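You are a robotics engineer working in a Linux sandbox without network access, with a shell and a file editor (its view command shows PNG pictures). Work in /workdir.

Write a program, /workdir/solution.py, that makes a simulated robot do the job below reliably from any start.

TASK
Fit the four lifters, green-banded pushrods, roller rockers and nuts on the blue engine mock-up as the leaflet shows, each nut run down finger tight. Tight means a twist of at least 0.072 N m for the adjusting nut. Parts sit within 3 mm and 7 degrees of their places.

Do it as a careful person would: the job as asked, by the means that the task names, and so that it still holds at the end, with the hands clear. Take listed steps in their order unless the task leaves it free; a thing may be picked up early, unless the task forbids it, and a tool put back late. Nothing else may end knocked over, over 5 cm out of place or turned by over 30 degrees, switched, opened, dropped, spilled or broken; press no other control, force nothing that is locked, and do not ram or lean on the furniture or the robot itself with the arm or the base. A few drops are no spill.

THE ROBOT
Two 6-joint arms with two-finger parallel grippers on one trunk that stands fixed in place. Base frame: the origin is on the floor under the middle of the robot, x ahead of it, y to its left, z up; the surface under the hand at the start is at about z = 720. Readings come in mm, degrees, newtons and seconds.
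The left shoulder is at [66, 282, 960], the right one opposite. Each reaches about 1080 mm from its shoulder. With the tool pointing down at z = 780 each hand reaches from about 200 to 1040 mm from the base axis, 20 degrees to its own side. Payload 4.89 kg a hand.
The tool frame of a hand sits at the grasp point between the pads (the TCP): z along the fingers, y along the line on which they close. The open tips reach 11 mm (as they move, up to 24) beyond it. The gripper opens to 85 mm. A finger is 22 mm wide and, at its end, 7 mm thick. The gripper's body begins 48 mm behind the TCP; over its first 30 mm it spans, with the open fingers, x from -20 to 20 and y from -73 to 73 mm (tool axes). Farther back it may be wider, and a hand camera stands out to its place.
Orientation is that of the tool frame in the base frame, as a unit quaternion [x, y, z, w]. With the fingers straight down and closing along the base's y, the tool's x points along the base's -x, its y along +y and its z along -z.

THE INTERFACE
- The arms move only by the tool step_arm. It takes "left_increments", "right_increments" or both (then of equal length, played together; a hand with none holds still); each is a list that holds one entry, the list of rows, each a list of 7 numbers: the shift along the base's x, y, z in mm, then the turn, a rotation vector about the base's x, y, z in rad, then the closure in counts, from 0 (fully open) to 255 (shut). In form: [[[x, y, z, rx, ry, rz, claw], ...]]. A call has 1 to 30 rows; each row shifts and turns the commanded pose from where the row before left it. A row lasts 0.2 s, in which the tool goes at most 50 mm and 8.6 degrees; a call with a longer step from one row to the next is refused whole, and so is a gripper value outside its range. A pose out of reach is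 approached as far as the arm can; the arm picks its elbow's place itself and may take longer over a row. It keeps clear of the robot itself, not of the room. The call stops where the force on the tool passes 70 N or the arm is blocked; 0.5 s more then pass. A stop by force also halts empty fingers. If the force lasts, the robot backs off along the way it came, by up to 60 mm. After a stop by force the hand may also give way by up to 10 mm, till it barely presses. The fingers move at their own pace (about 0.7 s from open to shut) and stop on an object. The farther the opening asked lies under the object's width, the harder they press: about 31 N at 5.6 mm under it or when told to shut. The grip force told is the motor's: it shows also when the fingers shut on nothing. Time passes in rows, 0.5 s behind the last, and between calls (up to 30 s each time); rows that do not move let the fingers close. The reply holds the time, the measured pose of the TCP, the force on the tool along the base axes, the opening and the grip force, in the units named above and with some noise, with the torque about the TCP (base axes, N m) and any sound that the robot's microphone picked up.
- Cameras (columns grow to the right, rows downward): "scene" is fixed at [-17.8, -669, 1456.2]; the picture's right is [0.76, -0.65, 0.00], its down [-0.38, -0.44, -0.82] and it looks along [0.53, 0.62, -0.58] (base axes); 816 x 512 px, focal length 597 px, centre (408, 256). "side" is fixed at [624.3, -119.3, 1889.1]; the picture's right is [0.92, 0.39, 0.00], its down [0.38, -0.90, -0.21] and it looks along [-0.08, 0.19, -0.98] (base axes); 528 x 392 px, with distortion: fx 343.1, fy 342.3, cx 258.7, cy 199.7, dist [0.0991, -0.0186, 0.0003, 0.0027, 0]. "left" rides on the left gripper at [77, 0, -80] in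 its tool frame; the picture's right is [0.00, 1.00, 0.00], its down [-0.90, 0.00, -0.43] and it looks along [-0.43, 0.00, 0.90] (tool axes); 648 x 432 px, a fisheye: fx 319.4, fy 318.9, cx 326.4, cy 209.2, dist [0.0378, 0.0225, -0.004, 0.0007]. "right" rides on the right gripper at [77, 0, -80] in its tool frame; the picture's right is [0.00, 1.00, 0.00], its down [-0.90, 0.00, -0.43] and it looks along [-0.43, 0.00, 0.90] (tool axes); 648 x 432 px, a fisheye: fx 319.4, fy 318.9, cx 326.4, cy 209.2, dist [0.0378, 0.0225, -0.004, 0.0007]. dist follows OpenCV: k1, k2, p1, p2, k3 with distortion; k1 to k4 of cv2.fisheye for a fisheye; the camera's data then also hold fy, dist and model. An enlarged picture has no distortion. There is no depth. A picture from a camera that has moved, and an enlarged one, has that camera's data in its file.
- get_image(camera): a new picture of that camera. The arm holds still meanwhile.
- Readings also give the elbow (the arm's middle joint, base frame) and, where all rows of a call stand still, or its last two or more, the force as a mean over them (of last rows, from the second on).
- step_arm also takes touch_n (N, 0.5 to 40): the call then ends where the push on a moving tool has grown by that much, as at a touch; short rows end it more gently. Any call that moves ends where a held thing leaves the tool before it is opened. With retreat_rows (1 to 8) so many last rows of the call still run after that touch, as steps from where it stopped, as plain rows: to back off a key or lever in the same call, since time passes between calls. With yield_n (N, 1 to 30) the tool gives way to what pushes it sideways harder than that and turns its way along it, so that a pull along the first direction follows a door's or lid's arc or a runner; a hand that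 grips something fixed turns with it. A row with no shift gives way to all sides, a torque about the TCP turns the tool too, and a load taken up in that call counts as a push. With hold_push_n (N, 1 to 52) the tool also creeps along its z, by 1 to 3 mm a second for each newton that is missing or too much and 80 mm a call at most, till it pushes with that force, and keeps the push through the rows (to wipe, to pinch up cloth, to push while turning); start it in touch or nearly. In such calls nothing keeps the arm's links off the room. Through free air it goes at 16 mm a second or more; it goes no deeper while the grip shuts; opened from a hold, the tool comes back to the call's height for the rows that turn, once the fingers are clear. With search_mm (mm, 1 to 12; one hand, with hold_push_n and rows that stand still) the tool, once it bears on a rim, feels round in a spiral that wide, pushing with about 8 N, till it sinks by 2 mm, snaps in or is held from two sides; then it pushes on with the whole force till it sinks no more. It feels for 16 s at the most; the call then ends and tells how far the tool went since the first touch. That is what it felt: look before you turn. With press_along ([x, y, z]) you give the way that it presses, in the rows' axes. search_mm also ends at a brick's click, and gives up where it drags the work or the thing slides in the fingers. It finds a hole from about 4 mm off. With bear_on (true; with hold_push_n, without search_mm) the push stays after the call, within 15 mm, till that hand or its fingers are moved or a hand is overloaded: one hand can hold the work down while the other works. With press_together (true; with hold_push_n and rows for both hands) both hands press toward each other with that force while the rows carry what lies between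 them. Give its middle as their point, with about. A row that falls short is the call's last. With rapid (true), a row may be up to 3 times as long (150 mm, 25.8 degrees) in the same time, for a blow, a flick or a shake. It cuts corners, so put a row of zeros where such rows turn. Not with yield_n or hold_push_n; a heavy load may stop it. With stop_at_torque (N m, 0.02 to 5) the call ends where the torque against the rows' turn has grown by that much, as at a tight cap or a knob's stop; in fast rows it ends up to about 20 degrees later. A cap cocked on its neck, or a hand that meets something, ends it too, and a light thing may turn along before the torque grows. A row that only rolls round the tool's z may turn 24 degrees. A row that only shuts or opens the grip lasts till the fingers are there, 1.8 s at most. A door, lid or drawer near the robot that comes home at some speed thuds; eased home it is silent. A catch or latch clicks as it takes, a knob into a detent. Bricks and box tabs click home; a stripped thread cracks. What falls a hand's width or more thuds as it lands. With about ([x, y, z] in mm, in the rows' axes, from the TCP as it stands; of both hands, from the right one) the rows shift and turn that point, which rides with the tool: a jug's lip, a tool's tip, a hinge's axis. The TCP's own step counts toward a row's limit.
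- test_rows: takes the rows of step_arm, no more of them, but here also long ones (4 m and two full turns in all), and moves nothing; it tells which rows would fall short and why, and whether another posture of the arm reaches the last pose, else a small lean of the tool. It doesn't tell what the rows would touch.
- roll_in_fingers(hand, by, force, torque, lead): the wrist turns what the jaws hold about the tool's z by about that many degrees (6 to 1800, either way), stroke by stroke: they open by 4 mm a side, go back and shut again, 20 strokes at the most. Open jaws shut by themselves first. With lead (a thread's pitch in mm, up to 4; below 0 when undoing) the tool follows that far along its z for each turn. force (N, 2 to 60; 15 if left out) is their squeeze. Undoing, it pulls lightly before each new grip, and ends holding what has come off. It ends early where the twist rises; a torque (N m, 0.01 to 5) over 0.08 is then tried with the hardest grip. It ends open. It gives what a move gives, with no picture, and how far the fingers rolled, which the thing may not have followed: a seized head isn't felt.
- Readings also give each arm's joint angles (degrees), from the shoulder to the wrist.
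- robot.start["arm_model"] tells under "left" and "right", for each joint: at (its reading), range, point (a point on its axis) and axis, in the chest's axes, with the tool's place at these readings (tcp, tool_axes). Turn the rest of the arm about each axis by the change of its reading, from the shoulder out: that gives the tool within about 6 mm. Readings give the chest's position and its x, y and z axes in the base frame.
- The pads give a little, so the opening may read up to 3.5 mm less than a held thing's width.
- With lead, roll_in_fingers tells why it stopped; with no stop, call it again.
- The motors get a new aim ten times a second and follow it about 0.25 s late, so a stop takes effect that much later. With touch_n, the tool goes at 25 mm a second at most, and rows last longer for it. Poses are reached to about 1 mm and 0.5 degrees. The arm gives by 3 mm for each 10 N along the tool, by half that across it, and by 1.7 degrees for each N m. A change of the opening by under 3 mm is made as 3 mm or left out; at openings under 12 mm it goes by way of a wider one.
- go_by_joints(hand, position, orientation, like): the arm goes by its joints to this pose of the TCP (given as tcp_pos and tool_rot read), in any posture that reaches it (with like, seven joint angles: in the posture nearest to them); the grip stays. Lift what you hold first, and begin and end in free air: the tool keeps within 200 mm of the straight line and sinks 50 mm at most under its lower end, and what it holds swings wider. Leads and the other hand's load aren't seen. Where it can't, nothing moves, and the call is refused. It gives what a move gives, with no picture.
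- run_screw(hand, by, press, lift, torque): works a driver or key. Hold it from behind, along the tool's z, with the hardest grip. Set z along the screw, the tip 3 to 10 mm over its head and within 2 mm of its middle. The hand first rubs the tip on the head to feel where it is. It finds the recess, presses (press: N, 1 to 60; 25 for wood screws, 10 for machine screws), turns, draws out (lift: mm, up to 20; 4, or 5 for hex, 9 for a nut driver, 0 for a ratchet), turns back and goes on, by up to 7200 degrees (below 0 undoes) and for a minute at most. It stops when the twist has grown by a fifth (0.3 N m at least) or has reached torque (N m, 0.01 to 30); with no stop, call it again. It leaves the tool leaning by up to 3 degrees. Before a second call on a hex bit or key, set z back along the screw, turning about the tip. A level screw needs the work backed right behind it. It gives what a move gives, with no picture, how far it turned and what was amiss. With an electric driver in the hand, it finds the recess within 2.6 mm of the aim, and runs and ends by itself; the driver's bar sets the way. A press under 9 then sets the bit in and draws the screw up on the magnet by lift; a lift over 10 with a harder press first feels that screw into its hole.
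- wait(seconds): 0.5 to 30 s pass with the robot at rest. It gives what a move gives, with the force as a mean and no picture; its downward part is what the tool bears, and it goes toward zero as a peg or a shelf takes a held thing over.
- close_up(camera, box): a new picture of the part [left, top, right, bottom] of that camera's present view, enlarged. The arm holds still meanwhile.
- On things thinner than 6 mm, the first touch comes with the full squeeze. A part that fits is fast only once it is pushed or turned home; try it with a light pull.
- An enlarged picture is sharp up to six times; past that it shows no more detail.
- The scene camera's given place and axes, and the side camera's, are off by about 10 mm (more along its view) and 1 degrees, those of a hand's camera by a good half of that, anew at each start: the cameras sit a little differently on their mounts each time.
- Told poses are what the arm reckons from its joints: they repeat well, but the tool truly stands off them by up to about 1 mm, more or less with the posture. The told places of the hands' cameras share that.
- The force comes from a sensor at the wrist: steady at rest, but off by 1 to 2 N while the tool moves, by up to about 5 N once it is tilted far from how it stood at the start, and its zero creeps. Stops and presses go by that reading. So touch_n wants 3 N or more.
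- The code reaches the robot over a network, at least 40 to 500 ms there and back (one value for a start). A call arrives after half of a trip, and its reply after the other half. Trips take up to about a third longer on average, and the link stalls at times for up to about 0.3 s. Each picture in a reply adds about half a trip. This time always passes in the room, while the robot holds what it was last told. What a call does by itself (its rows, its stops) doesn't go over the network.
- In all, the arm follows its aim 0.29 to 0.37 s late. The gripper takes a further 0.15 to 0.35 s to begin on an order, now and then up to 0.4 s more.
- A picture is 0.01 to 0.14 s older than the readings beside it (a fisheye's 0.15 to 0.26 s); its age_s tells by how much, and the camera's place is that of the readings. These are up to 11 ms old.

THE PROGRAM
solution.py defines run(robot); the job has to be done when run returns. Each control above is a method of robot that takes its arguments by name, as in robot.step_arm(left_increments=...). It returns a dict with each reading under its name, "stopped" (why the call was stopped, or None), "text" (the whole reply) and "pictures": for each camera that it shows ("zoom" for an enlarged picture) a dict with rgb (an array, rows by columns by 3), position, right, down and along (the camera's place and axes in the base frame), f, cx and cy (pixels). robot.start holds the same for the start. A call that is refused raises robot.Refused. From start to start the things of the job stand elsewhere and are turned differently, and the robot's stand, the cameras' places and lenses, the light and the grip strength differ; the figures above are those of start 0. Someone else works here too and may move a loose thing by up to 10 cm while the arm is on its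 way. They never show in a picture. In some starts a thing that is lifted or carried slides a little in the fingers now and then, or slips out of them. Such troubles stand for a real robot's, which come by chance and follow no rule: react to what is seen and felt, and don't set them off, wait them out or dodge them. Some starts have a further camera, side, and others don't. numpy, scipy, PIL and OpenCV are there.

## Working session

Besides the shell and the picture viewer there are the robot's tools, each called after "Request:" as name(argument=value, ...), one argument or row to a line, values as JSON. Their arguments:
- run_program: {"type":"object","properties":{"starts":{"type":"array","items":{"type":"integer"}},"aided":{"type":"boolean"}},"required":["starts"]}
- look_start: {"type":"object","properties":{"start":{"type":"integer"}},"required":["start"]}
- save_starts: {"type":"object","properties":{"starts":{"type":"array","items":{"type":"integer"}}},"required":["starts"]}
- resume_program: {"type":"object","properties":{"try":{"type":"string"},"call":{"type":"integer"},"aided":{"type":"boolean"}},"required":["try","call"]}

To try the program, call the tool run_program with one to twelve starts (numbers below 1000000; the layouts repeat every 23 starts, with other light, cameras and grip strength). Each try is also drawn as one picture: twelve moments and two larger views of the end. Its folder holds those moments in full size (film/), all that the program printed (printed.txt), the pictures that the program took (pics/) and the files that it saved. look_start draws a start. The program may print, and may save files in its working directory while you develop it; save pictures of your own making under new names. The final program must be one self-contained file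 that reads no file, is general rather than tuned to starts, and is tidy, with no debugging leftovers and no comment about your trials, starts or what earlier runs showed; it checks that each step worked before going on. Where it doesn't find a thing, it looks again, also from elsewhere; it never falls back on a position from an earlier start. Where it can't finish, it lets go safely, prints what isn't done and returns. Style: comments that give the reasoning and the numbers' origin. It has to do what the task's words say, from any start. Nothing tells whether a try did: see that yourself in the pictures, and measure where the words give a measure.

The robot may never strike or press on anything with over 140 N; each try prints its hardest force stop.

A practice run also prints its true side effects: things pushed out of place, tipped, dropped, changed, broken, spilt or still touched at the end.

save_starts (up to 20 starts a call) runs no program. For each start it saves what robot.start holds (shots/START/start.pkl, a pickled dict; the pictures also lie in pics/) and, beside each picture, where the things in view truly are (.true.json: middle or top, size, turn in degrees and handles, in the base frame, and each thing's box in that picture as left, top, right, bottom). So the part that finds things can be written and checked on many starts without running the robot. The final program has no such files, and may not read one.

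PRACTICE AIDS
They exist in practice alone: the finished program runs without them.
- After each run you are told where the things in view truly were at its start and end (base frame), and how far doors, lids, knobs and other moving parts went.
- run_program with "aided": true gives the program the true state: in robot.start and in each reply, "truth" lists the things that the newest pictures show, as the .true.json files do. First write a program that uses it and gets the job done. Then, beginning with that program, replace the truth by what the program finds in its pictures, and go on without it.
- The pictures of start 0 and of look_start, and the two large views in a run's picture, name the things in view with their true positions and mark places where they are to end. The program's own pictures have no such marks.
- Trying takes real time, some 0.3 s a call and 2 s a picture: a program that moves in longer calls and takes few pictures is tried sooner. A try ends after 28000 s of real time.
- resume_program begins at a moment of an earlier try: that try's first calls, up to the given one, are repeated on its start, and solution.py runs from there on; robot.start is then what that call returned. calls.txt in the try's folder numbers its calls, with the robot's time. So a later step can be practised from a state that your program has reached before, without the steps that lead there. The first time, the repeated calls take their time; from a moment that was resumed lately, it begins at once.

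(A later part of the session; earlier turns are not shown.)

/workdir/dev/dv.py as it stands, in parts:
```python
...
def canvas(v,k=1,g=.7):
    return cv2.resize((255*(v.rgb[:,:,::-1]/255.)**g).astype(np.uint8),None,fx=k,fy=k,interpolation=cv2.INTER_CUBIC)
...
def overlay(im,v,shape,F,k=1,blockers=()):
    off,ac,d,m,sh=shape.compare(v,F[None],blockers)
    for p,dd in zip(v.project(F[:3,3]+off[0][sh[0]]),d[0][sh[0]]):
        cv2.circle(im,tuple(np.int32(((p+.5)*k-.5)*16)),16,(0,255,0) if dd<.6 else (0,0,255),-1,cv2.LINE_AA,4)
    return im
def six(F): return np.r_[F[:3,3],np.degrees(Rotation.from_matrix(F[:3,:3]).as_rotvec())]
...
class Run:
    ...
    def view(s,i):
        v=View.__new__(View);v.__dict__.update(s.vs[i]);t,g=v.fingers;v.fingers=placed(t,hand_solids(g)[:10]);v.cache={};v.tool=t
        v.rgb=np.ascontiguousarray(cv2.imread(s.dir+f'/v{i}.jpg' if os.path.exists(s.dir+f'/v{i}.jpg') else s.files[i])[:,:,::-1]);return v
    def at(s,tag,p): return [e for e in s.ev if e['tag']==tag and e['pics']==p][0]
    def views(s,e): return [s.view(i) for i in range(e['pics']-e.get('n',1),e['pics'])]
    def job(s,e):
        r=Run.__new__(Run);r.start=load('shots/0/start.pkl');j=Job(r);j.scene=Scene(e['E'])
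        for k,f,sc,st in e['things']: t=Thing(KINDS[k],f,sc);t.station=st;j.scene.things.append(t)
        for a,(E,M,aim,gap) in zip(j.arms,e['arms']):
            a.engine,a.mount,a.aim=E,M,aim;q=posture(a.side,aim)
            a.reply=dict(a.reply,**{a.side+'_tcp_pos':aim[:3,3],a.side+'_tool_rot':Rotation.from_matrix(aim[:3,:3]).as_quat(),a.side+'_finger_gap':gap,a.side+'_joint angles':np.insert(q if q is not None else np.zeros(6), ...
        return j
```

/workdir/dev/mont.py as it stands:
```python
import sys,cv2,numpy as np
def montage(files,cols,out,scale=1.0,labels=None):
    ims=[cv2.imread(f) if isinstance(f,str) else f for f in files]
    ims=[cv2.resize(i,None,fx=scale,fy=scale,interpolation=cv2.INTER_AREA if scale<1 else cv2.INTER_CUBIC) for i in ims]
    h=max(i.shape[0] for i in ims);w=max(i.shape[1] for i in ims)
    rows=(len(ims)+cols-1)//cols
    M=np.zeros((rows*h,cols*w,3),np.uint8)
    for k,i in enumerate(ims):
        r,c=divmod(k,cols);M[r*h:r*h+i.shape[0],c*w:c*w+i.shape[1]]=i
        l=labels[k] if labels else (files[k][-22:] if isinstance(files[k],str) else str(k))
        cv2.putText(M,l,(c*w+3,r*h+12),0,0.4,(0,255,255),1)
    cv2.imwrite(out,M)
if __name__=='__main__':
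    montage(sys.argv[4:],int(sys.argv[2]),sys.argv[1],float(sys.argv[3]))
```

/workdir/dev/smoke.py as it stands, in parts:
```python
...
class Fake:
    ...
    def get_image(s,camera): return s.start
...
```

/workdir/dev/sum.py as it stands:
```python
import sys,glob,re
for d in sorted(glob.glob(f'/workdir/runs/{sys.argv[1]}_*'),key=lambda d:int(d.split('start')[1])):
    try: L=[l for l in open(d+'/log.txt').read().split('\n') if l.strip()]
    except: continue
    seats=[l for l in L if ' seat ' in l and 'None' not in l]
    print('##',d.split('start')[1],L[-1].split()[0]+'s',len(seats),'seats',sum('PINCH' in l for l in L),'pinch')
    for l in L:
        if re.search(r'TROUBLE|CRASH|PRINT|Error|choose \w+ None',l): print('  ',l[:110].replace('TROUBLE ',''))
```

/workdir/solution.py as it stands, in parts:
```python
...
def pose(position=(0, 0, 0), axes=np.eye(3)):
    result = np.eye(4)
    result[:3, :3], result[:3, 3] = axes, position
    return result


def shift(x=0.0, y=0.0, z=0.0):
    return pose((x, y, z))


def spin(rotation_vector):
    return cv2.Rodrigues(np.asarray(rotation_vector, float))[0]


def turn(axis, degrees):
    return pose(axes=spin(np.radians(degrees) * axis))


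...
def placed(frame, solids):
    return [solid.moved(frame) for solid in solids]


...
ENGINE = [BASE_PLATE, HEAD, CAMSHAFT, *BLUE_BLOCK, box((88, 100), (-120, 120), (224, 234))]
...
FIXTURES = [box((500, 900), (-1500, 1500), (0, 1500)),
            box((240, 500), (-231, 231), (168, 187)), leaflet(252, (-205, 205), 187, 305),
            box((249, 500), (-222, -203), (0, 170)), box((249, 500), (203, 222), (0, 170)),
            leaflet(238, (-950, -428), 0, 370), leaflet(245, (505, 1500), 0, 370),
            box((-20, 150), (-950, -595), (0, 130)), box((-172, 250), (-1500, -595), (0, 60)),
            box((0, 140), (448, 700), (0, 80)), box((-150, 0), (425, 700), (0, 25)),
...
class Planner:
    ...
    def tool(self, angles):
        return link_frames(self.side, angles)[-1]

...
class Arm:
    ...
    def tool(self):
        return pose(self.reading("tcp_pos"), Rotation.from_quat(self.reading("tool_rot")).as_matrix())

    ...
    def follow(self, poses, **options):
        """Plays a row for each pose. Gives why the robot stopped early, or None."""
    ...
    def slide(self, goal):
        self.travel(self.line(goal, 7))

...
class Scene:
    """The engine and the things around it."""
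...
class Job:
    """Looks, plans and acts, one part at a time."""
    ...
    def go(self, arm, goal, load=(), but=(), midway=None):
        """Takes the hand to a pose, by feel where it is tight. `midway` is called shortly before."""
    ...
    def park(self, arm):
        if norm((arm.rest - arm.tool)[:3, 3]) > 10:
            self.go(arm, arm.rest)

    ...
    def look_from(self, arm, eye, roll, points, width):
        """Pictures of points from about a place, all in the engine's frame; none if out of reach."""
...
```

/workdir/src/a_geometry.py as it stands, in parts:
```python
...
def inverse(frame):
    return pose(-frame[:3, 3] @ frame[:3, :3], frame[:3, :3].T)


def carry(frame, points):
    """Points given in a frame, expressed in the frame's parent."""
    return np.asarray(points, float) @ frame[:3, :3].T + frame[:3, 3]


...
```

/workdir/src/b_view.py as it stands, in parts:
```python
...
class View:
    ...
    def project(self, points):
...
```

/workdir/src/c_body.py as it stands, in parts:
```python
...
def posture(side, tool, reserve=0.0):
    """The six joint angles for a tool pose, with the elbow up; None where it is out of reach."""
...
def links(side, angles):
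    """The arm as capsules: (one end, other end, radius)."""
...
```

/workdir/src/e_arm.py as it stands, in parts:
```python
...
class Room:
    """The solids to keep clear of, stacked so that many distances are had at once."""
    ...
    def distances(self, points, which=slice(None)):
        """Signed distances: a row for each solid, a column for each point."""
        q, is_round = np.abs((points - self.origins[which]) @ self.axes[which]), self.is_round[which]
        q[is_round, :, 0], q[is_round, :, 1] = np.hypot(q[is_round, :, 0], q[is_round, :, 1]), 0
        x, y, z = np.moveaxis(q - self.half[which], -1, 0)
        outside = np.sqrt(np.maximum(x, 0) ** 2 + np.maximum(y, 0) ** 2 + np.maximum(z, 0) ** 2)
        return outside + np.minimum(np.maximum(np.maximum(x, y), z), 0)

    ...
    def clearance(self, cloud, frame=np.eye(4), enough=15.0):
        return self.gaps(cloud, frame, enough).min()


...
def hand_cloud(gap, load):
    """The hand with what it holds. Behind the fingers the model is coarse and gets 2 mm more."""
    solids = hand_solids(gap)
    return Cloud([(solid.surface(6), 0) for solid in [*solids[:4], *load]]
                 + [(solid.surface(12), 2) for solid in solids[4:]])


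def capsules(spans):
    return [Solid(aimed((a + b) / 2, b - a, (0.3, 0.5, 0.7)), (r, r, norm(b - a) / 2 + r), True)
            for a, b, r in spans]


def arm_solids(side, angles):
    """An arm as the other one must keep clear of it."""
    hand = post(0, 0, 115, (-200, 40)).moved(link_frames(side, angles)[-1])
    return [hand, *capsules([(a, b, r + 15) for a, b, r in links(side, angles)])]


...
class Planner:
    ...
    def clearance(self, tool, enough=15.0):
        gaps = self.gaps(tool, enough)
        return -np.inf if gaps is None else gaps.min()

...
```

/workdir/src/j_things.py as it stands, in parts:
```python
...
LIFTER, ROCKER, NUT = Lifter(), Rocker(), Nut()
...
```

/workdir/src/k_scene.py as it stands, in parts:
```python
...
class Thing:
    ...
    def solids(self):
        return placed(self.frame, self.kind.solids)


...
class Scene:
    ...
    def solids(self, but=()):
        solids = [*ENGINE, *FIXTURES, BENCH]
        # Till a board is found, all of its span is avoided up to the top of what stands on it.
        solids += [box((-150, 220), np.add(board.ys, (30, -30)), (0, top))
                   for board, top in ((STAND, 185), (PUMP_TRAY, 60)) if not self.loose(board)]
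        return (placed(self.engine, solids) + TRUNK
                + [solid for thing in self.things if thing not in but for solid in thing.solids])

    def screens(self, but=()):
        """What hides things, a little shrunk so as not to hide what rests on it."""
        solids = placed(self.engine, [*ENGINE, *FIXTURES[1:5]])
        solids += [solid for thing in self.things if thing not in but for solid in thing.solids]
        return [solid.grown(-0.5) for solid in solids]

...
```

```bash
cd /workdir; python -W ignore dev/sum.py 021 | awk '!/choose/ || c++<4'; cat runs/021_*/log.txt | grep " extra" | sed 's/^[0-9]* p[0-9]* //; s/[0-9.-]\+/N/g' | sort | uniq -c | sort -rn | head -12
```

```text
## 0 3693s 20 seats 3 pinch
   1302 p152 a part does not sit in its place
   1788 p227 the rocker did not go down into its place
## 1 3210s 18 seats 4 pinch
   702 p90 a rocker is no longer where it was seen
   2762 p264 the nut has slipped out of the fingers
   2864 p296 a nut is no longer where it was seen
   2966 p330 a nut is no longer where it was seen
   3082 p364 the fingers shut to 0.0 mm, which is not on the nut
   3210 p398 the fingers shut to 0.0 mm, which is not on the nut
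## 2 2372s 11 seats 1 pinch
   1025 p116 a rocker is no longer where it was seen
   1456 p182 the fingers met something on the way to the rocker
   1873 p238 a part does not sit in its place
   2014 p294 no more rockers are to be seen
   2194 p350 no more rockers are to be seen
   2372 p406 no more rockers are to be seen
## 4 2226s 11 seats 0 pinch
   400 p66 the left hand touched something in a narrow place
   1586 p208 a part does not sit in its place
   1715 p264 no more rockers are to be seen
   1880 p320 no more rockers are to be seen
   2096 p379 no rocker is where one was seen
   2226 p435 no more rockers are to be seen
## 6 3367s 10 seats 2 pinch
   1202 p140 a part does not sit in its place
   1534 p209 the rocker did not go down into its place
   1885 p278 the rocker did not go down into its place
   2604 p377 the rocker did not go down into its place
   2980 p448 the rocker did not go down into its place
   3367 p517 the rocker did not go down into its place
## 7 3725s 3 seats 0 pinch
   569 p74 choose left None 219cpu
   651 p78 choose right None 257cpu
   720 p82 choose left None 300cpu
   804 p86 choose right None 335cpu
## 8 3405s 20 seats 2 pinch
   266 p54 a peg board is no longer where it was seen
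   643 p112 a pushrod stand is no longer where it was seen
   962 p164 a pushrod is no longer where it was seen
   2618 p324 the fingers shut to 0.0 mm, which is not on the nut
## 12 3072s 8 seats 1 pinch
   294 p54 a peg board is no longer where it was seen
   1386 p158 a rocker is no longer where it was seen
   1753 p211 a part does not sit in its place
   2112 p280 the rocker did not go down into its place
   2523 p349 the rocker did not go down into its place
   3072 p432 the rocker did not go down into its place
   2091  extra right joints allow a turn about the tool's z of:[N, N]
   2049  extra left joints allow a turn about the tool's z of:[N, N]
    181  extra right joints allow a turn about the tool's z of:[N, N] hardest press of base, trunk or arm so far:N N
     71  extra right joints allow a turn about the tool's z of:[N, N] stopped in row N (right hand):the force on the tool changed by as much as was asked; the commanded pose now lies on the 
     54  extra left joints allow a turn about the tool's z of:[N, N] hardest press of base, trunk or arm so far:N N
     44  extra left joints allow a turn about the tool's z of:[N, N] stopped in row N (left hand):the force on the tool changed by as much as was asked; the commanded pose now lies on the 
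     24  extra right joints allow a turn about the tool's z of:[N, N] the right tool went since the first touch:[N, N, N] stopped in row N (right hand):it sank and bears again, or is held from two sides; the commanded pose is now the measured
     16  extra left joints allow a turn about the tool's z of:[N, N] the left tool went since the first touch:[N, N, N] stopped in row N (left hand):it sank and bears again, or is held from two sides; the commanded pose is now the measured
      7  extra right joints allow a turn about the tool's z of:[N, N] the right tool went since the first touch:[N, N, N]
      7  extra right joints allow a turn about the tool's z of:[N, N] hardest press of base, trunk or arm so far:N N stopped in row N (right hand):the force on the tool changed by as much as was asked; the commanded pose now lies on the 
      4  extra left joints allow a turn about the tool's z of:[N, N] the left tool went since the first touch:[N, N, N]
      3  extra right joints allow a turn about the tool's z of:[N, N] the right forearm leant on something, up to N N:
```

```bash
cd /workdir && for d in runs/021_*; do sed -E -i "s/ (left|right) joints allow a turn about the tool's z of:\[[^]]*\]//; s/ stopped in row [0-9]+ \((left|right) hand\):(the force on|it sank).*//" $d/log.txt; grep -n "leant" $d/log.txt | cut -c1-170 | sed "s#^#$d #"; grep -m1 -n "hardest" $d/log.txt | cut -c1-170| sed "s#^#$d #"; sed -E -i 's/ hardest press of base, trunk or arm so far:[0-9.]+ N//; / extra$/d' $d/log.txt; done; cat runs/021_*/log.txt | grep " extra" | sed 's/^[0-9]* p[0-9]* //; s/[0-9.-]\+/N/g' | sort | uniq -c | sort -rn | head -12; wc -l runs/021_*/log.txt
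```

```text
runs/021_start1 432:1529 p201  extra the right forearm leant on something, up to 20 N:
runs/021_start1 433:1530 p202  extra the right forearm leant on something, up to 20 N:
runs/021_start1 434:1531 p202  extra the right forearm leant on something, up to 18 N:
runs/021_start1 435:1533 p202  extra the right forearm leant on something, up to 32 N: hardest press of base, trunk or arm so far:32 N
runs/021_start1 436:1534 p202  extra the right forearm leant on something, up to 29 N: hardest press of base, trunk or arm so far:32 N
runs/021_start1 435:1533 p202  extra the right forearm leant on something, up to 32 N: hardest press of base, trunk or arm so far:32 N
     34  extra the right tool went since the first touch:[N, N, N]
     20  extra the left tool went since the first touch:[N, N, N]
      5  extra the right forearm leant on something, up to N N:
      1  extra the right tool went since the first touch:[N, N, N] stopped in row N (right hand):the held thing left the tool; the commanded pose is now the measured one
      1  extra stopped in row N (left hand):the held thing left the tool; the commanded pose is now the measured one
  168 runs/021_start0/log.txt
  157 runs/021_start1/log.txt
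  131 runs/021_start12/log.txt
   98 runs/021_start2/log.txt
  109 runs/021_start4/log.txt
  167 runs/021_start6/log.txt
  104 runs/021_start7/log.txt
  163 runs/021_start8/log.txt
 1097 total
```

```bash
cd /workdir && sed -n '/^70[0-9] /,$p' runs/021_start1/log.txt | grep -v -E " roll |stock" | sed 's/the force on the tool changed by as much a/T/' | cut -c1-150 | awk '$1<710 || ($1>1400 && $1<1640) || $1>1850'
```

```text
702 p89 measure pushrod True 3 0.91 51,207,90 [err 0.7,-0.2,-0.4 tilt 2/2]
702 p90 TROUBLE a rocker is no longer where it was seen
1403 p192 took gap 25.9 sc 0.69 trim -0.3,0.0,0.0 dev 1.2,-0.4,0.7
1413 p193 in_hand 0.68 slid -0.2,0.3,-0.1 0.2 [err 1.6,0.3,0.0 tilt 0/0]
1422 p193  stop r 4 stopped in row 14 (right hand): the force  short -1.2,-0.4,3.2 at -8,34,272 F 0,0,2
1439 p196 seat rocker 34.0 0.59 0.7,35.0,255.1,3.1,-1.9,1.0  [err 1.9,0.8,0.5 tilt 4/0]
1454 p199 measure rocker True 3 0.93 187,27,19 [err 1.0,0.0,-0.7 tilt 46/45]
1454 p200 choose right st None cost 19.9 w 35 gaps 65 48 grip -11,1,21,-162,31,-62 lean 6>6 PINCH 373cpu
1529 p201  extra the right forearm leant on something, up to 20 N:
1530 p202  extra the right forearm leant on something, up to 20 N:
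1531 p202  extra the right forearm leant on something, up to 18 N:
1533 p202  extra the right forearm leant on something, up to 32 N:
1534 p202  extra the right forearm leant on something, up to 29 N:
1534 p202 took gap 25.9 sc 0.63 trim 0.2,0.1,-0.0 dev -1.1,1.8,2.8
1567 p202  stop r 4 stopped in row 15 (right hand): the force  short -0.1,-0.0,5.0 at 123,-350,42 F 0,1,2
1585 p205 measure rocker True 3 0.83 120,-349,19 [err 1.0,-0.8,-0.5 tilt 45/45]
1585 p206 choose right st -76.0 cost 11.0 w 26 gaps 39 31 grip -9,0,16,0,150,0 lean 15>30 392cpu
1606 p208 took gap 25.9 sc 0.75 trim -0.4,0.5,-0.1 dev -0.5,-0.4,0.2
1612 p209 in_hand 0.68 slid 0.0,0.4,0.0 0.3 [err 0.9,0.1,-0.2 tilt 0/1]
1618 p209  stop r 4 stopped in row 7 (right hand): the force o short 0.2,0.9,27.9 at -10,-75,295 F 0,-0,1
1637 p209  extra the right tool went since the first touch:[-1.0, 0.1, 0.1]
1969 p225 seat nut 76.0 0.69 -0.7,76.2,278.8,-0.1,1.7,52.6 True [err 0.4,0.4,-1.2 tilt 2/0]
2012 p228 measure nut True 3 0.93 206,-124,8 [err 1.5,-0.2,-0.6 tilt 90/90]
2012 p229 choose right st 34.0 cost 9.6 w 18 gaps 31 31 grip 20,0,24,-0,-135,-0 lean 45>45 477cpu
2054 p231 took gap 17.9 sc 0.86 trim 0.0,0.0,0.1 dev 0.7,-0.3,0.4
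2069 p232 in_hand 0.76 slid -0.1,0.3,-0.0 0.0 [err 0.6,-0.1,0.1 tilt 0/0]
2077 p232  stop r 4 stopped in row 5 (right hand): the force o short -0.1,0.4,3.1 at -18,24,311 F 0,-0,2
2092 p235 seat nut 34.0 0.68 -0.5,34.0,286.3,-0.1,1.4,30.7  [err 0.6,0.2,-0.7 tilt 1/0]
2292 p238 seat nut 34.0 0.75 -0.4,34.9,278.4,2.3,-0.7,45.4 True [err 0.7,1.1,-1.6 tilt 2/0]
2315 p241 measure nut True 3 0.87 -103,43,14 [err 1.3,0.1,0.2 tilt 106/105]
2315 p242 choose right st -34.0 cost 12.0 w 18 gaps 26 31 grip 20,0,20,-0,-115,-0 lean 41>65 509cpu
2345 p244 took gap 17.9 sc 0.75 trim -0.3,-0.2,-0.4 dev 0.2,-0.6,0.5
2359 p245 in_hand 0.74 slid 0.2,0.5,0.1 0.2 [err 0.2,0.4,-0.0 tilt 0/1]
2371 p245  stop r 4 stopped in row 4 (right hand): the force o short -0.3,0.9,10.6 at -19,-23,314 F 0,-1,1
2389 p245  extra the right tool went since the first touch:[0.6, 0.3, -1.2]
2406 p248 seat nut -34.0 0.69 0.3,-34.0,286.8,-1.0,-1.2,31.2  [err 1.5,0.2,-0.1 tilt 2/0]
2614 p251 seat nut -34.0 0.73 -0.8,-33.5,278.5,1.9,0.5,35.8 True [err 0.4,0.7,-1.5 tilt 2/0]
2633 p254 measure nut True 3 0.94 -114,4,9 [err 1.4,0.5,-0.3 tilt 90/90]
2633 p255 choose right st None cost 18.1 w 40 gaps 55 53 grip -21,-0,-0,-69,69,-69 lean 0>0 PINCH 543cpu
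2671 p257 took gap 41.9 sc 0.85 trim -0.2,0.0,-0.1 dev 0.0,-0.6,0.5
2688 p257  stop r 4 stopped in row 15 (right hand): the force  short -0.0,0.3,4.1 at 119,-349,30 F -1,2,2
2709 p260 measure nut True 3 0.93 120,-350,9 [err 0.4,-0.3,-0.3 tilt 91/90]
2709 p261 choose right st -76.0 cost 11.2 w 18 gaps 31 31 grip -21,0,21,0,125,0 lean 36>55 553cpu
2735 p263 took gap 17.9 sc 0.90 trim -0.7,0.3,0.1 dev -0.2,-0.6,1.0
2741 p264 in_hand 0.64 slid -0.1,0.6,-0.0 0.1 [err 0.5,-0.1,-0.2 tilt 0/2]
2748 p264  stop r 4 stopped in row 4 (right hand): the force o short 0.2,0.1,11.4 at -16,-92,317 F -0,-0,3
2762 p264  extra the right tool went since the first touch:[-13.5, -3.5, -2.6] stopped in row 5 (right hand):the held thing left the tool; the command
2762 p264  stop r  stopped in row 5 (right hand): the held th short -13.7,-3.9,-10.8 at -30,-95,306 F -2,-1,2
2762 p264 TROUBLE the nut has slipped out of the fingers
2864 p295 measure nut True 3 0.36 -8,505,56 [err -8.4,428.7,-224.3 tilt 90/0]
2864 p296 TROUBLE a nut is no longer where it was seen
2956 p327 measure nut True 3 0.38 -33,509,43 [err -33.1,432.9,-237.3 tilt 90/0]
2956 p328 choose left st -76.0 cost 11.9 w 18 gaps 31 31 grip -18,0,18,0,102,0 lean 19>78 608cpu
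2966 p330 TROUBLE a nut is no longer where it was seen
3062 p361 measure nut True 3 0.39 -32,510,42 [err -32.6,434.2,-238.3 tilt 80/0]
3062 p362 choose left st -76.0 cost 18.1 w 18 gaps 31 31 grip -17,0,22,0,115,0 lean 21>65 638cpu
3082 p364 TROUBLE the fingers shut to 0.0 mm, which is not on the nut
3177 p395 measure nut True 3 0.36 -8,504,56 [err -8.8,428.3,-224.3 tilt 90/0]
3177 p396 choose left st None cost 20.6 w 40 gaps 55 53 grip 5,17,-0,90,4,5 lean 1>1 PINCH 682cpu
3210 p398 TROUBLE the fingers shut to 0.0 mm, which is not on the nut
```

```bash
cd /workdir && cat > dev/lg.sh <<'E'
#!/bin/bash
# lg.sh run t0 t1
sed -E 's/stopped in row [0-9]+ \((left|right) hand\): (the force ?o?|it sank an?d? ?)//; s/ extra the (left|right) tool went since the first touch:/ went /' /workdir/runs/$1/log.txt | awk -v a=$2 -v b=$3 '$1>=a && $1<=b' | cut -c1-${4:-150}
E
chmod +x dev/lg.sh; dev/lg.sh 021_start0 1225 1800; echo; dev/lg.sh 021_start2 1400 1460;  dev/lg.sh 021_start2 1780 1880; echo; dev/lg.sh 021_start4 360 405; dev/lg.sh 021_start4 1490 1590
```

```text
1234 p145 measure rocker True 3 0.87 -54,-265,32 [err 0.6,0.0,-0.6 tilt 45/45]
1234 p146 choose right st -34.0 cost 8.9 w 26 gaps 39 39 grip -16,0,9,-156,0,-90 lean 15>60 295cpu
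1259 p148 took gap 26.0 sc 0.82 trim 0.0,0.3,0.0 dev 0.1,-1.1,0.3
1267 p149 in_hand 0.71 slid -0.1,1.2,-0.1 0.1 [err 0.8,0.1,-0.8 tilt 0/0]
1281 p149  stop r 4  short -0.1,-0.6,2.8 at -15,-34,264 F -2,-1,-2
1302 p152 seat rocker None 0.54 -0.0,-35.9,255.9,-4.8,-1.0,-2.2  [err 0.2,-0.5,1.5 tilt 5/0]
1302 p152 TROUBLE a part does not sit in its place
1367 p180 stock 20 pus80 peg51 pum73 red86 red85 roc84 roc77 nut85 nut83 nut80 nut79
1453 p208 stock 20 pus79 peg53 pum75 red85 red82 roc84 roc75 nut83 nut83 nut82 nut79
1496 p211 measure rocker True 3 0.87 196,-181,20 [err 1.0,0.5,-0.1 tilt 45/45]
1496 p212 choose right st None cost 13.2 w 30 gaps 50 43 grip -8,-0,16,-156,24,-69 lean 3>3 PINCH 395cpu
1557 p214 took gap 26.0 sc 0.73 trim -0.2,0.2,0.1 dev 1.2,-1.3,0.5
1578 p214  stop r 4  short -1.3,0.7,6.8 at -55,-266,46 F 1,0,-0
1622 p217 measure rocker True 3 0.85 -55,-264,31 [err -0.3,1.0,-1.5 tilt 45/45]
1622 p218 choose left st -34.0 cost 9.1 w 26 gaps 39 39 grip -16,0,9,-156,0,-90 lean 15>60 412cpu
1647 p220 took gap 26.0 sc 0.80 trim -0.1,-0.4,0.1 dev 0.8,-1.0,1.4
1655 p221 in_hand 0.65 slid -0.2,1.1,-0.1 0.3 [err 0.1,0.0,-0.8 tilt 1/1]
1667 p221  stop l 4 n short -2.1,-2.0,43.4 at -17,-35,304 F -1,-1,2
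1684 p221  went [0.2, -2.7, -5.6]
1709 p224 in_hand 0.53 slid 0.0,0.0,-0.7 0.4 [err -0.5,-0.4,-1.0 tilt 1/1]
1721 p224  stop l 4 n short -2.4,0.1,41.8 at -17,-35,302 F -0,-1,-2
1738 p224  went [-9.6, 2.5, -5.8]
1738 p224  stop l   short -9.8,2.8,-9.1 at -27,-32,293 F -1,-0,1
1757 p227 in_hand 0.61 slid 4.1,0.0,-3.2 0.4 [err 0.0,-0.3,0.5 tilt 3/4]
1770 p227  stop l 4 n short -2.5,0.3,42.0 at -17,-34,297 F -0,-1,-3
1787 p227  went [-1.2, -0.7, -0.6]
1788 p227 TROUBLE the rocker did not go down into its place
1800 p227  stop l 4 n short -1.0,1.5,35.4 at -65,-268,76 F -0,0,-2

1419 p176 seat rocker -34.0 0.48 0.1,-33.7,254.6,0.8,-2.2,-0.6  [err 0.5,-1.1,0.6 tilt 2/0]
1445 p179 measure rocker True 3 0.91 80,-317,31 [err 1.0,0.4,-0.2 tilt 45/45]
1445 p180 choose right st 34.0 cost 14.3 w 26 gaps 34 31 grip -11,0,19,0,150,0 lean 15>30 331cpu
1456 p182  stop r 4  short 3.7,-0.6,5.4 at 84,-318,60 F 0,-0,-0
1456 p182 TROUBLE the fingers met something on the way to the rocker
1804 p231 measure rocker True 3 0.89 -53,-264,32 [err 0.8,-1.4,0.1 tilt 45/45]
1804 p232 choose left st -76.0 cost 10.0 w 26 gaps 39 31 grip -9,0,16,-174,0,-47 lean 15>30 423cpu
1825 p234 took gap 26.1 sc 0.74 trim -1.0,0.4,0.4 dev 0.3,-0.5,-1.4
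1835 p235 in_hand 0.77 slid 0.1,0.6,0.1 0.4 [err -0.5,-1.1,0.2 tilt 0/0]
1848 p235  stop l 4 n short -1.2,-0.2,26.6 at -9,-77,293 F -1,1,-0
1856 p235  went [-0.8, -0.9, -0.1]
1856 p235  stop l   short -0.8,-0.8,-24.3 at -10,-77,268 F -1,2,1
1873 p238 seat rocker None 0.51 0.3,-78.3,253.9,-6.0,-1.5,-2.9  [err 0.6,-2.0,-0.1 tilt 6/0]
1873 p238 TROUBLE a part does not sit in its place

374 p63 measure lifter True 3 0.89 -1,347,25 [err 0.0,1.7,-0.7 tilt 0/0]
374 p64 choose left st -34.0 cost 6.5 w 22 gaps 35 35 grip -10,0,34,0,150,0 lean 30>30 173cpu
400 p66  extra stopped in row 12 (left hand):the held thing left the tool; the commanded pose is now the measured one
400 p66  stop l 15 stopped in row 12 (left hand): the held th short 1.8,-1.3,-0.9 at -2,337,104 F 1,0,-0
400 p66 TROUBLE the left hand touched something in a narrow place
1522 p201 measure rocker True 3 0.85 -120,-351,20 [err 0.9,1.0,0.1 tilt 45/45]
1522 p202 choose left st -76.0 cost 12.7 w 26 gaps 39 31 grip -16,0,16,-166,0,-69 lean 0>45 381cpu
1544 p204 took gap 26.0 sc 0.77 trim 0.3,0.0,-0.0 dev -0.8,-0.4,-0.5
1552 p205 in_hand 0.79 slid 0.0,0.6,0.0 0.6 [err 0.5,0.8,0.5 tilt 0/0]
1564 p205  stop l 4 n short 0.2,0.1,28.7 at -14,-76,296 F 4,0,-2
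1571 p205  went [-0.6, -0.5, 0.0]
1571 p205  stop l   short -0.7,-0.4,-24.7 at -15,-76,271 F 3,1,-1
1586 p208 seat rocker None 0.55 0.5,-78.2,255.7,-4.6,-2.4,-2.3  [err 1.3,-0.2,1.0 tilt 5/0]
1586 p208 TROUBLE a part does not sit in its place
```

```bash
cd /workdir && cat runs/021_*/log.txt | grep "seat rocker" | cut -d' ' -f5- | awk '{print $1,$2,$3,$5}' | column -c 200
```

```text
bash: column: command not found
```

```bash
cd /workdir && cat runs/021_*/log.txt | grep "seat rocker" | cut -d' ' -f5- | awk '{print $1,$2,$3,$7}' | paste - - ; cat > tmp/u1.py <<'E'
exec(open('dev/dv.py').read())
ims=[]
for n,p in (('021_start0',152),('021_start2',238),('021_start4',208)):
    R=Run(n);e=R.at('seat',p);V=R.views(e);j=R.job(e);t=j.scene.things[e['i']]
    for v in V:
        im=overlay(canvas(v,2),v,ROCKER.shape,e['fit'][0],2,j.scene.screens([t]));u,w=np.int32(v.project(e['fit'][0][:3,3]+[0,0,8])*2);r=int(v.scale(e['fit'][0][:3,3])*2*55)
        im=cv2.copyMakeBorder(im,400,400,400,400,0);ims.append(cv2.resize(im[400+w-r:400+w+r,400+u-r:400+u+r],(400,400),interpolation=cv2.INTER_AREA))
cv2.imwrite('tmp/o.png',np.vstack([np.hstack(ims[i:i+3]) for i in(0,3,6)]))
E
OMP_NUM_THREADS=1 python -W ignore tmp/u1.py
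```

```text
76.0 0.68 0.6,75.4,254.5,-2.1,-0.7,-1.0 2/0]	None 0.54 -0.0,-35.9,255.9,-4.8,-1.0,-2.2 5/0]
-34.0 0.69 0.4,-33.6,254.3,2.6,-1.9,0.8 3/1]	34.0 0.50 -0.3,33.1,255.2,-2.1,-2.3,-1.2 3/0]
-76.0 0.60 0.6,-75.5,255.7,0.6,-2.1,-0.3 2/0]	76.0 0.68 0.4,76.8,254.5,3.0,-1.1,0.8 3/0]
-34.0 0.66 -0.1,-33.7,254.5,2.6,-0.6,0.9 3/0]	34.0 0.59 0.7,35.0,255.1,3.1,-1.9,1.0 4/0]
-76.0 0.63 -0.2,-74.9,254.8,4.6,-1.9,0.4 5/0]	None 0.55 0.9,74.9,256.6,-1.9,-2.4,-0.8 3/0]
76.0 0.63 0.3,76.7,255.0,2.7,-0.1,1.5 3/0]	-34.0 0.48 0.1,-33.7,254.6,0.8,-2.2,-0.6 2/0]
34.0 0.60 0.3,34.5,255.5,5.1,-1.9,-0.1 5/0]	None 0.51 0.3,-78.3,253.9,-6.0,-1.5,-2.9 6/0]
76.0 0.68 1.1,76.3,254.5,2.8,-0.8,0.9 3/0]	-34.0 0.68 0.2,-33.9,254.6,2.6,-0.5,1.0 3/0]
34.0 0.55 -0.0,34.1,254.7,0.5,-0.8,0.5 1/0]	None 0.55 0.5,-78.2,255.7,-4.6,-2.4,-2.3 5/0]
76.0 0.68 0.1,75.9,254.2,-1.5,-0.1,-0.9 1/0]	None 0.59 0.3,35.7,255.1,6.1,-2.4,2.9 7/0]
-34.0 0.65 -0.4,-33.4,255.1,3.3,-0.3,-0.5 3/0]	76.0 0.53 0.1,75.5,256.0,0.5,-2.2,-0.7 2/0]
-34.0 0.59 0.7,-33.6,255.8,3.3,-2.9,1.3 4/0]	34.0 0.52 0.1,33.6,255.1,-1.8,-1.7,-0.1 2/0]
-76.0 0.59 0.7,-75.5,255.1,1.0,-2.0,0.9 2/0]	
```

View /workdir/tmp/o.png

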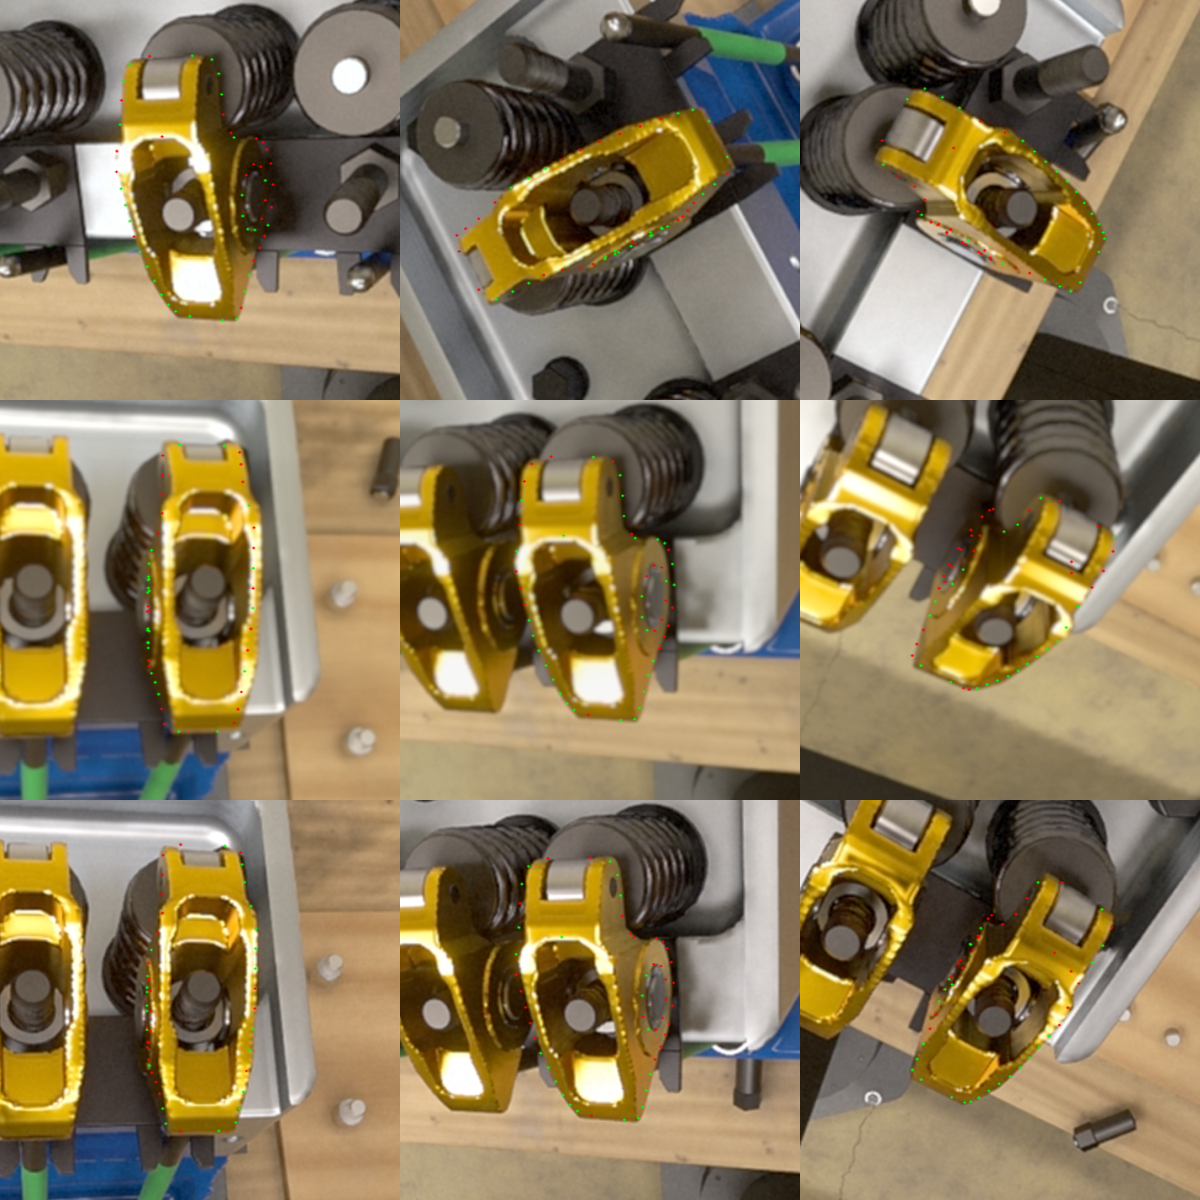

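```bash
cd /workdir && cat > tmp/u2.py <<'E'
exec(open('dev/dv.py').read())
R=Run('021_start1');e=R.at('choose',200);j=R.job(e)
print(six(e['E']))
v=R.view(201);T=v.tool;q=posture('right',T);print(six(inverse(e['E'])@T),q)
S=j.scene.solids()+arm_solids('left',j.arms[0].angles);room=Room(S)
for a,b,r in links('right',q):
    D=room.distances(np.linspace(a,b,40))-r;i=D.min(1).argmin()
    print(carry(inverse(e['E']),[a,b]).round().tolist(),r,D.min().round(),i,carry(inverse(e['E']),S[i].frame[:3,3]).round(),S[i].half)
for f in (1,2):print('self',Room(capsules(links('right',q)[f:f+1])).clearance(hand_cloud(65,()),T,100))
print(six(j.arms[0].aim))
E
OMP_NUM_THREADS=1 python -W ignore tmp/u2.py; ls runs/021_start1 runs/021_start1/film; grep -n -E " 15(2[0-9]|3[0-9])\." runs/021_start1/calls.txt | cut -c1-200
```

```text
[ 568.88 -230.02  719.02    0.      0.      0.15]
[179.07  20.35  42.48 148.85 -95.96  -7.28] [   6.03   47.78   78.83  121.22   89.2  -108.54]
[[-524.0, -51.0, 241.0], [-210.0, -19.0, 527.0]] 62 98.0 47 [-516.  231. -319.] [152.5 560.  400. ]
[[-210.0, -19.0, 527.0], [-196.0, -156.0, 527.0]] 62 252.0 82 [ -6. -34. 268.] [25.  12.   7.5]
[[-197.0, -149.0, 527.0], [116.0, -117.0, 293.0]] 48 13.0 5 [ 94.  -0. 229.] [  6. 120.   5.]
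[[118.0, -134.0, 293.0], [103.0, 9.0, 293.0]] 45 14.0 5 [ 94.  -0. 229.] [  6. 120.   5.]
[[88.0, 8.0, 294.0], [202.0, 19.0, 283.0]] 45 11.0 89 [ 31.  34. 273.] [7.2 7.2 9.3]
[[204.0, 19.0, 303.0], [199.0, 19.0, 254.0]] 40 37.0 36 [375.   0. 296.] [ 60.  205.  152.5]
self 100.0
self 58.61018588456907
[ 300.  600. 1230.   -0. -180.    0.]
runs/021_start1:
calls.txt
ev.pkl
film
film.png
log.txt
pics
printed.txt
solution.py

runs/021_start1/film:
00_0s.png
01_57s.png
02_111s.png
03_251s.png
04_405s.png
05_638s.png
06_1100s.png
07_1359s.png
08_1682s.png
09_2168s.png
10_2688s.png
11_3210s.png
590:590 1522.6 s step_arm
591:591 1528.8 s step_arm
592:592 1528.9 s close_up
593:593 1530.1 s step_arm
594:594 1531.0 s step_arm
595:595 1533.0 s step_arm
596:596 1534.0 s step_arm
```

```bash
cd /workdir && cat > dev/probe_arm.py <<'E'

def run(robot):
    import pickle
    np.set_printoptions(precision=1,suppress=True,linewidth=200)
    job=Job(robot);E=shift(568,-230,720);job.scene=Scene(E);L,A=job.arms;job.park(L);out=[]
    base=pose((0,0,0),spin(np.radians([148.85,-95.96,-7.28])))
    def probe(T,d,n,pic=False):
        try:
            job.go(A,T)
        except Trouble as t:
            print('no way',t);return
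        hit=None
        for k in range(n):
            s=A.follow([shift(*d)@A.aim]*2);hit=[k for k in A.reply if 'leant' in k]
            if hit or s: break
        room=Room(job.scene.solids());q=A.angles
        print(carry(inverse(E),A.tool[:3,3]),hit,s,[round((room.distances(np.linspace(a,b,40))-r).min()) for a,b,r in links('right',q)[2:]])
        out.append((A.tool,q,hit))
        if pic:
            job.holding=True
            for eye in ((100,260,300),(-60,200,400)):
                job.look_from(L,eye,0,[(100,0,270)],300)
            job.park(L);job.holding=None
        A.slide(T)
    probe(E@shift(180,20,70)@base,(0,0,-2),24,True)
    for x,y,tilt in ((180,-20,0),(200,20,0),(170,20,-8),(180,20,6),(180,70,0)):
        probe(E@shift(x,y,80)@turn(Y,tilt)@base,(0,0,-2),28)
    probe(E@shift(200,20,55)@base,(-2,0,0),18)
    job.park(A);pickle.dump(out,open('probe.pkl','wb'))
E
cat src/*.py dev/probe_arm.py > solution.py
```

```text
(no output)
```

Request:
run_program(
  starts=[6],
  aided=true,
)

```text
start 6: the program ran to its end; ended at 181 s after 39 calls; force stops 1, the hardest at 85 N; side effects: none; picture: runs/022_start6/film.png
truly, at the start (base frame, mm): solid lifter middle [769.0, 2.0, 745.0], turned 142.0 degrees; green-banded pushrod middle [612.0, 74.0, 809.0], turned -90.0 degrees; roller rocker middle [415.0, -356.0, 739.0], turned 74.0 degrees; solid lifter middle [729.0, -93.0, 745.0], turned 80.0 degrees; green-banded pushrod middle [612.0, -22.0, 809.0], turned -90.0 degrees; roller rocker middle [541.0, -482.0, 751.0], turned -6.0 degrees; solid lifter middle [598.0, -72.0, 745.0], turned -44.0 degrees; green-banded pushrod middle [677.0, 74.0, 809.0], turned -90.0 degrees; roller rocker middle [493.0, -390.0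, 739.0], turned 141.0 degrees; solid lifter middle [424.0, 74.0, 745.0], turned -149.0 degrees; green-banded pushrod middle [677.0, 26.0, 809.0], turned -90.0 degrees; roller rocker middle [732.0, -593.0, 739.0], turned -173.0 degrees; adjusting nut middle [561.0, -583.0, 728.0], turned -37.0 degrees; adjusting nut middle [706.0, -379.0, 728.0], turned -22.0 degrees; adjusting nut middle [489.0, -597.0, 728.0], turned -35.0 degrees; adjusting nut middle [734.0, -492.0, 728.0], turned 109.0 degrees
truly, at the end (base frame, mm): solid lifter middle [769.0, 2.0, 745.0], turned 142.0 degrees; green-banded pushrod middle [612.0, 74.0, 809.0], turned -90.0 degrees; roller rocker middle [415.0, -356.0, 739.0], turned 74.0 degrees; solid lifter middle [729.0, -93.0, 745.0], turned 80.0 degrees; green-banded pushrod middle [612.0, -22.0, 809.0], turned -90.0 degrees; roller rocker middle [541.0, -482.0, 751.0], turned -6.0 degrees; solid lifter middle [598.0, -72.0, 745.0], turned -44.0 degrees; green-banded pushrod middle [677.0, 74.0, 809.0], turned -90.0 degrees; roller rocker middle [493.0, -390.0, 739.0], turned 141.0 degrees; solid lifter middle [424.0, 74.0, 745.0], turned -149.0 degrees; green-banded pushrod middle [677.0, 26.0, 809.0], turned -90.0 degrees; roller rocker middle [732.0, -593.0, 739.0], turned -173.0 degrees; adjusting nut middle [561.0, -583.0, 728.0], turned -37.0 degrees; adjusting nut middle [706.0, -379.0, 728.0], turned -22.0 degrees; adjusting nut middle [489.0, -597.0, 728.0], turned -35.0 degrees; adjusting nut middle [734.0, -492.0, 728.0], turned 109.0 degrees
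[183.4  19.8  42.1] ['the right forearm leant on something, up to 33 N'] None [12, 13, 13, 36]
no way there is no free way for the right arm
no way there is no free way for the right arm
no way the right arm stopped on its way: stopped in row 7 (right hand): the force on the tool passed its limit at 85 N (the readings are from after the stop); the commanded pose is now the measured one
no way there is no free way for the right arm
no way there is no free way for the right arm
no way there is no free way for the right arm
```

```bash
cd /workdir && ls runs/022_start6/pics | grep zoom; python - <<'E'
import cv2,glob,numpy as np
f=sorted(glob.glob('runs/022_start6/pics/*zoom.png'));ims=[(255*(cv2.imread(x)/255.)**.6).astype('uint8') for x in f]
cv2.imwrite('tmp/o.png',np.hstack(ims)) if ims else None
E
tail -12 runs/022_start6/calls.txt
```

```text
036_zoom.json
036_zoom.png
038_zoom.json
038_zoom.png
28 81.0 s step_arm
29 82.3 s step_arm
30 84.6 s step_arm
31 111.6 s step_arm
32 118.5 s step_arm
33 125.5 s step_arm
34 130.6 s step_arm
35 137.6 s step_arm
36 139.6 s step_arm
37 172.2 s step_arm
38 179.2 s step_arm
39 181.1 s step_arm
```

View /workdir/runs/022_start6/film.png

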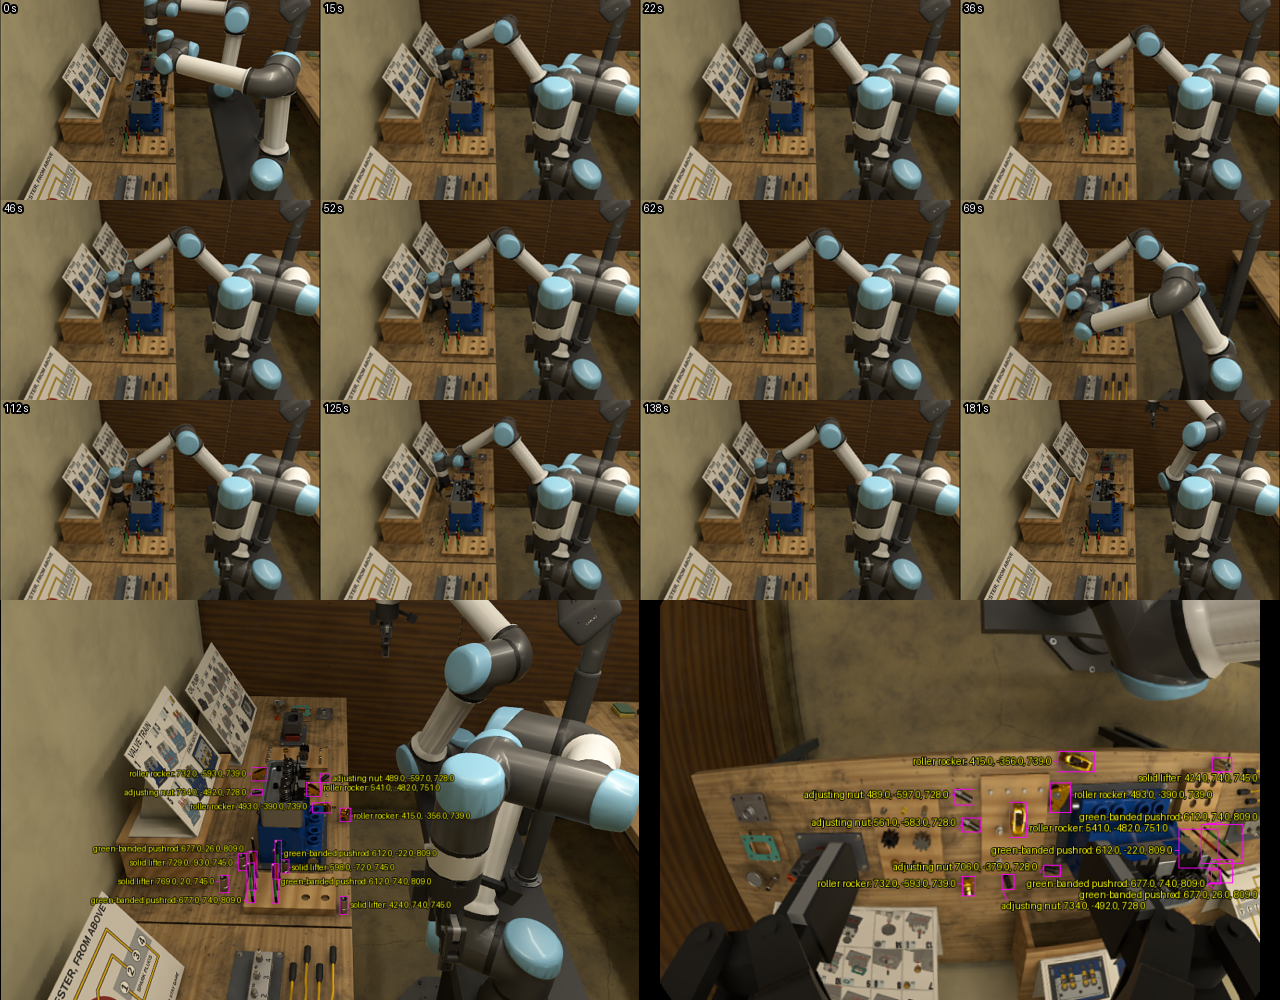

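View /workdir/tmp/o.png

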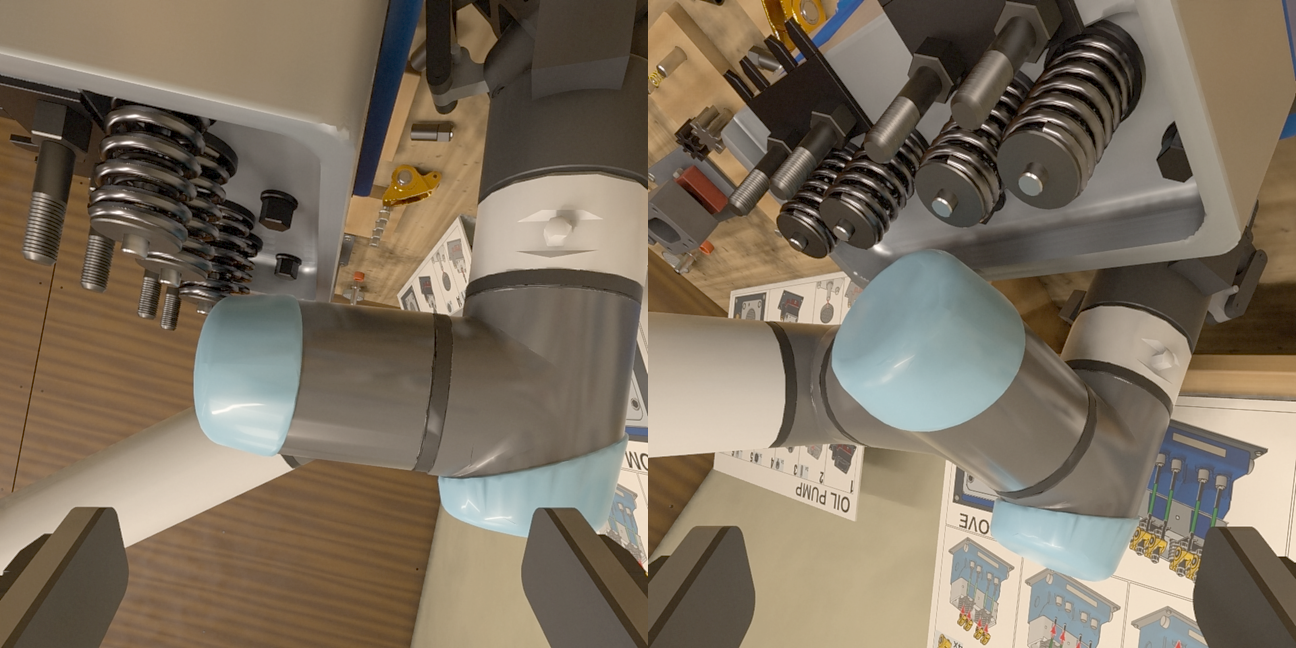

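```bash
cd /workdir && cat > dev/probe2.py <<'E'

def run(robot):
    import pickle
    np.set_printoptions(precision=1,suppress=True,linewidth=200)
    print(robot.start['text'][:900].replace('\n','; '))
    for s in('left','right'): robot.start['pictures'][s]=robot.get_image(camera=s)['pictures'][s]
    job=Job(robot);E=shift(568,-230,720);job.scene=Scene(E);L,A=job.arms
    pickle.dump((A.tool,A.angles,A.gap),open('probe.pkl','wb'))
    job.holding=True
    for eye in ((170,300,300),(130,300,200)):
        job.look_from(L,eye,0,[(170,20,170)],300)
E
cat src/*.py dev/probe2.py > solution.py; cat > tmp/u3.py <<'E'
exec(open('dev/dv.py').read())
for n in (0,1,2,4,6,7,8,12):
    R=Run(f'021_start{n}');E=R.ev[0]['E'];room=Room(placed(E,ENGINE+FIXTURES))
    for i,v in enumerate(R.vs):
        T=v['fingers'][0];ev=[e for e in R.ev if e['tag']=='choose' and e['pics']==i-1]
        if ev and posture(ev[0]['arm'],T) is not None:
            c=[round((room.distances(np.linspace(a,b,40))).min()) for a,b,r in links(ev[0]['arm'],posture(ev[0]['arm'],T))[2:]]
            if min(c)<70: print(n,i,c)
E
OMP_NUM_THREADS=1 python -W ignore tmp/u3.py
```

```text
0 282 [157, 64, 62, 73]
1 201 [61, 59, 58, 77]
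1 397 [70, 68, 158, 151]
2 227 [85, 62, 61, 73]
```

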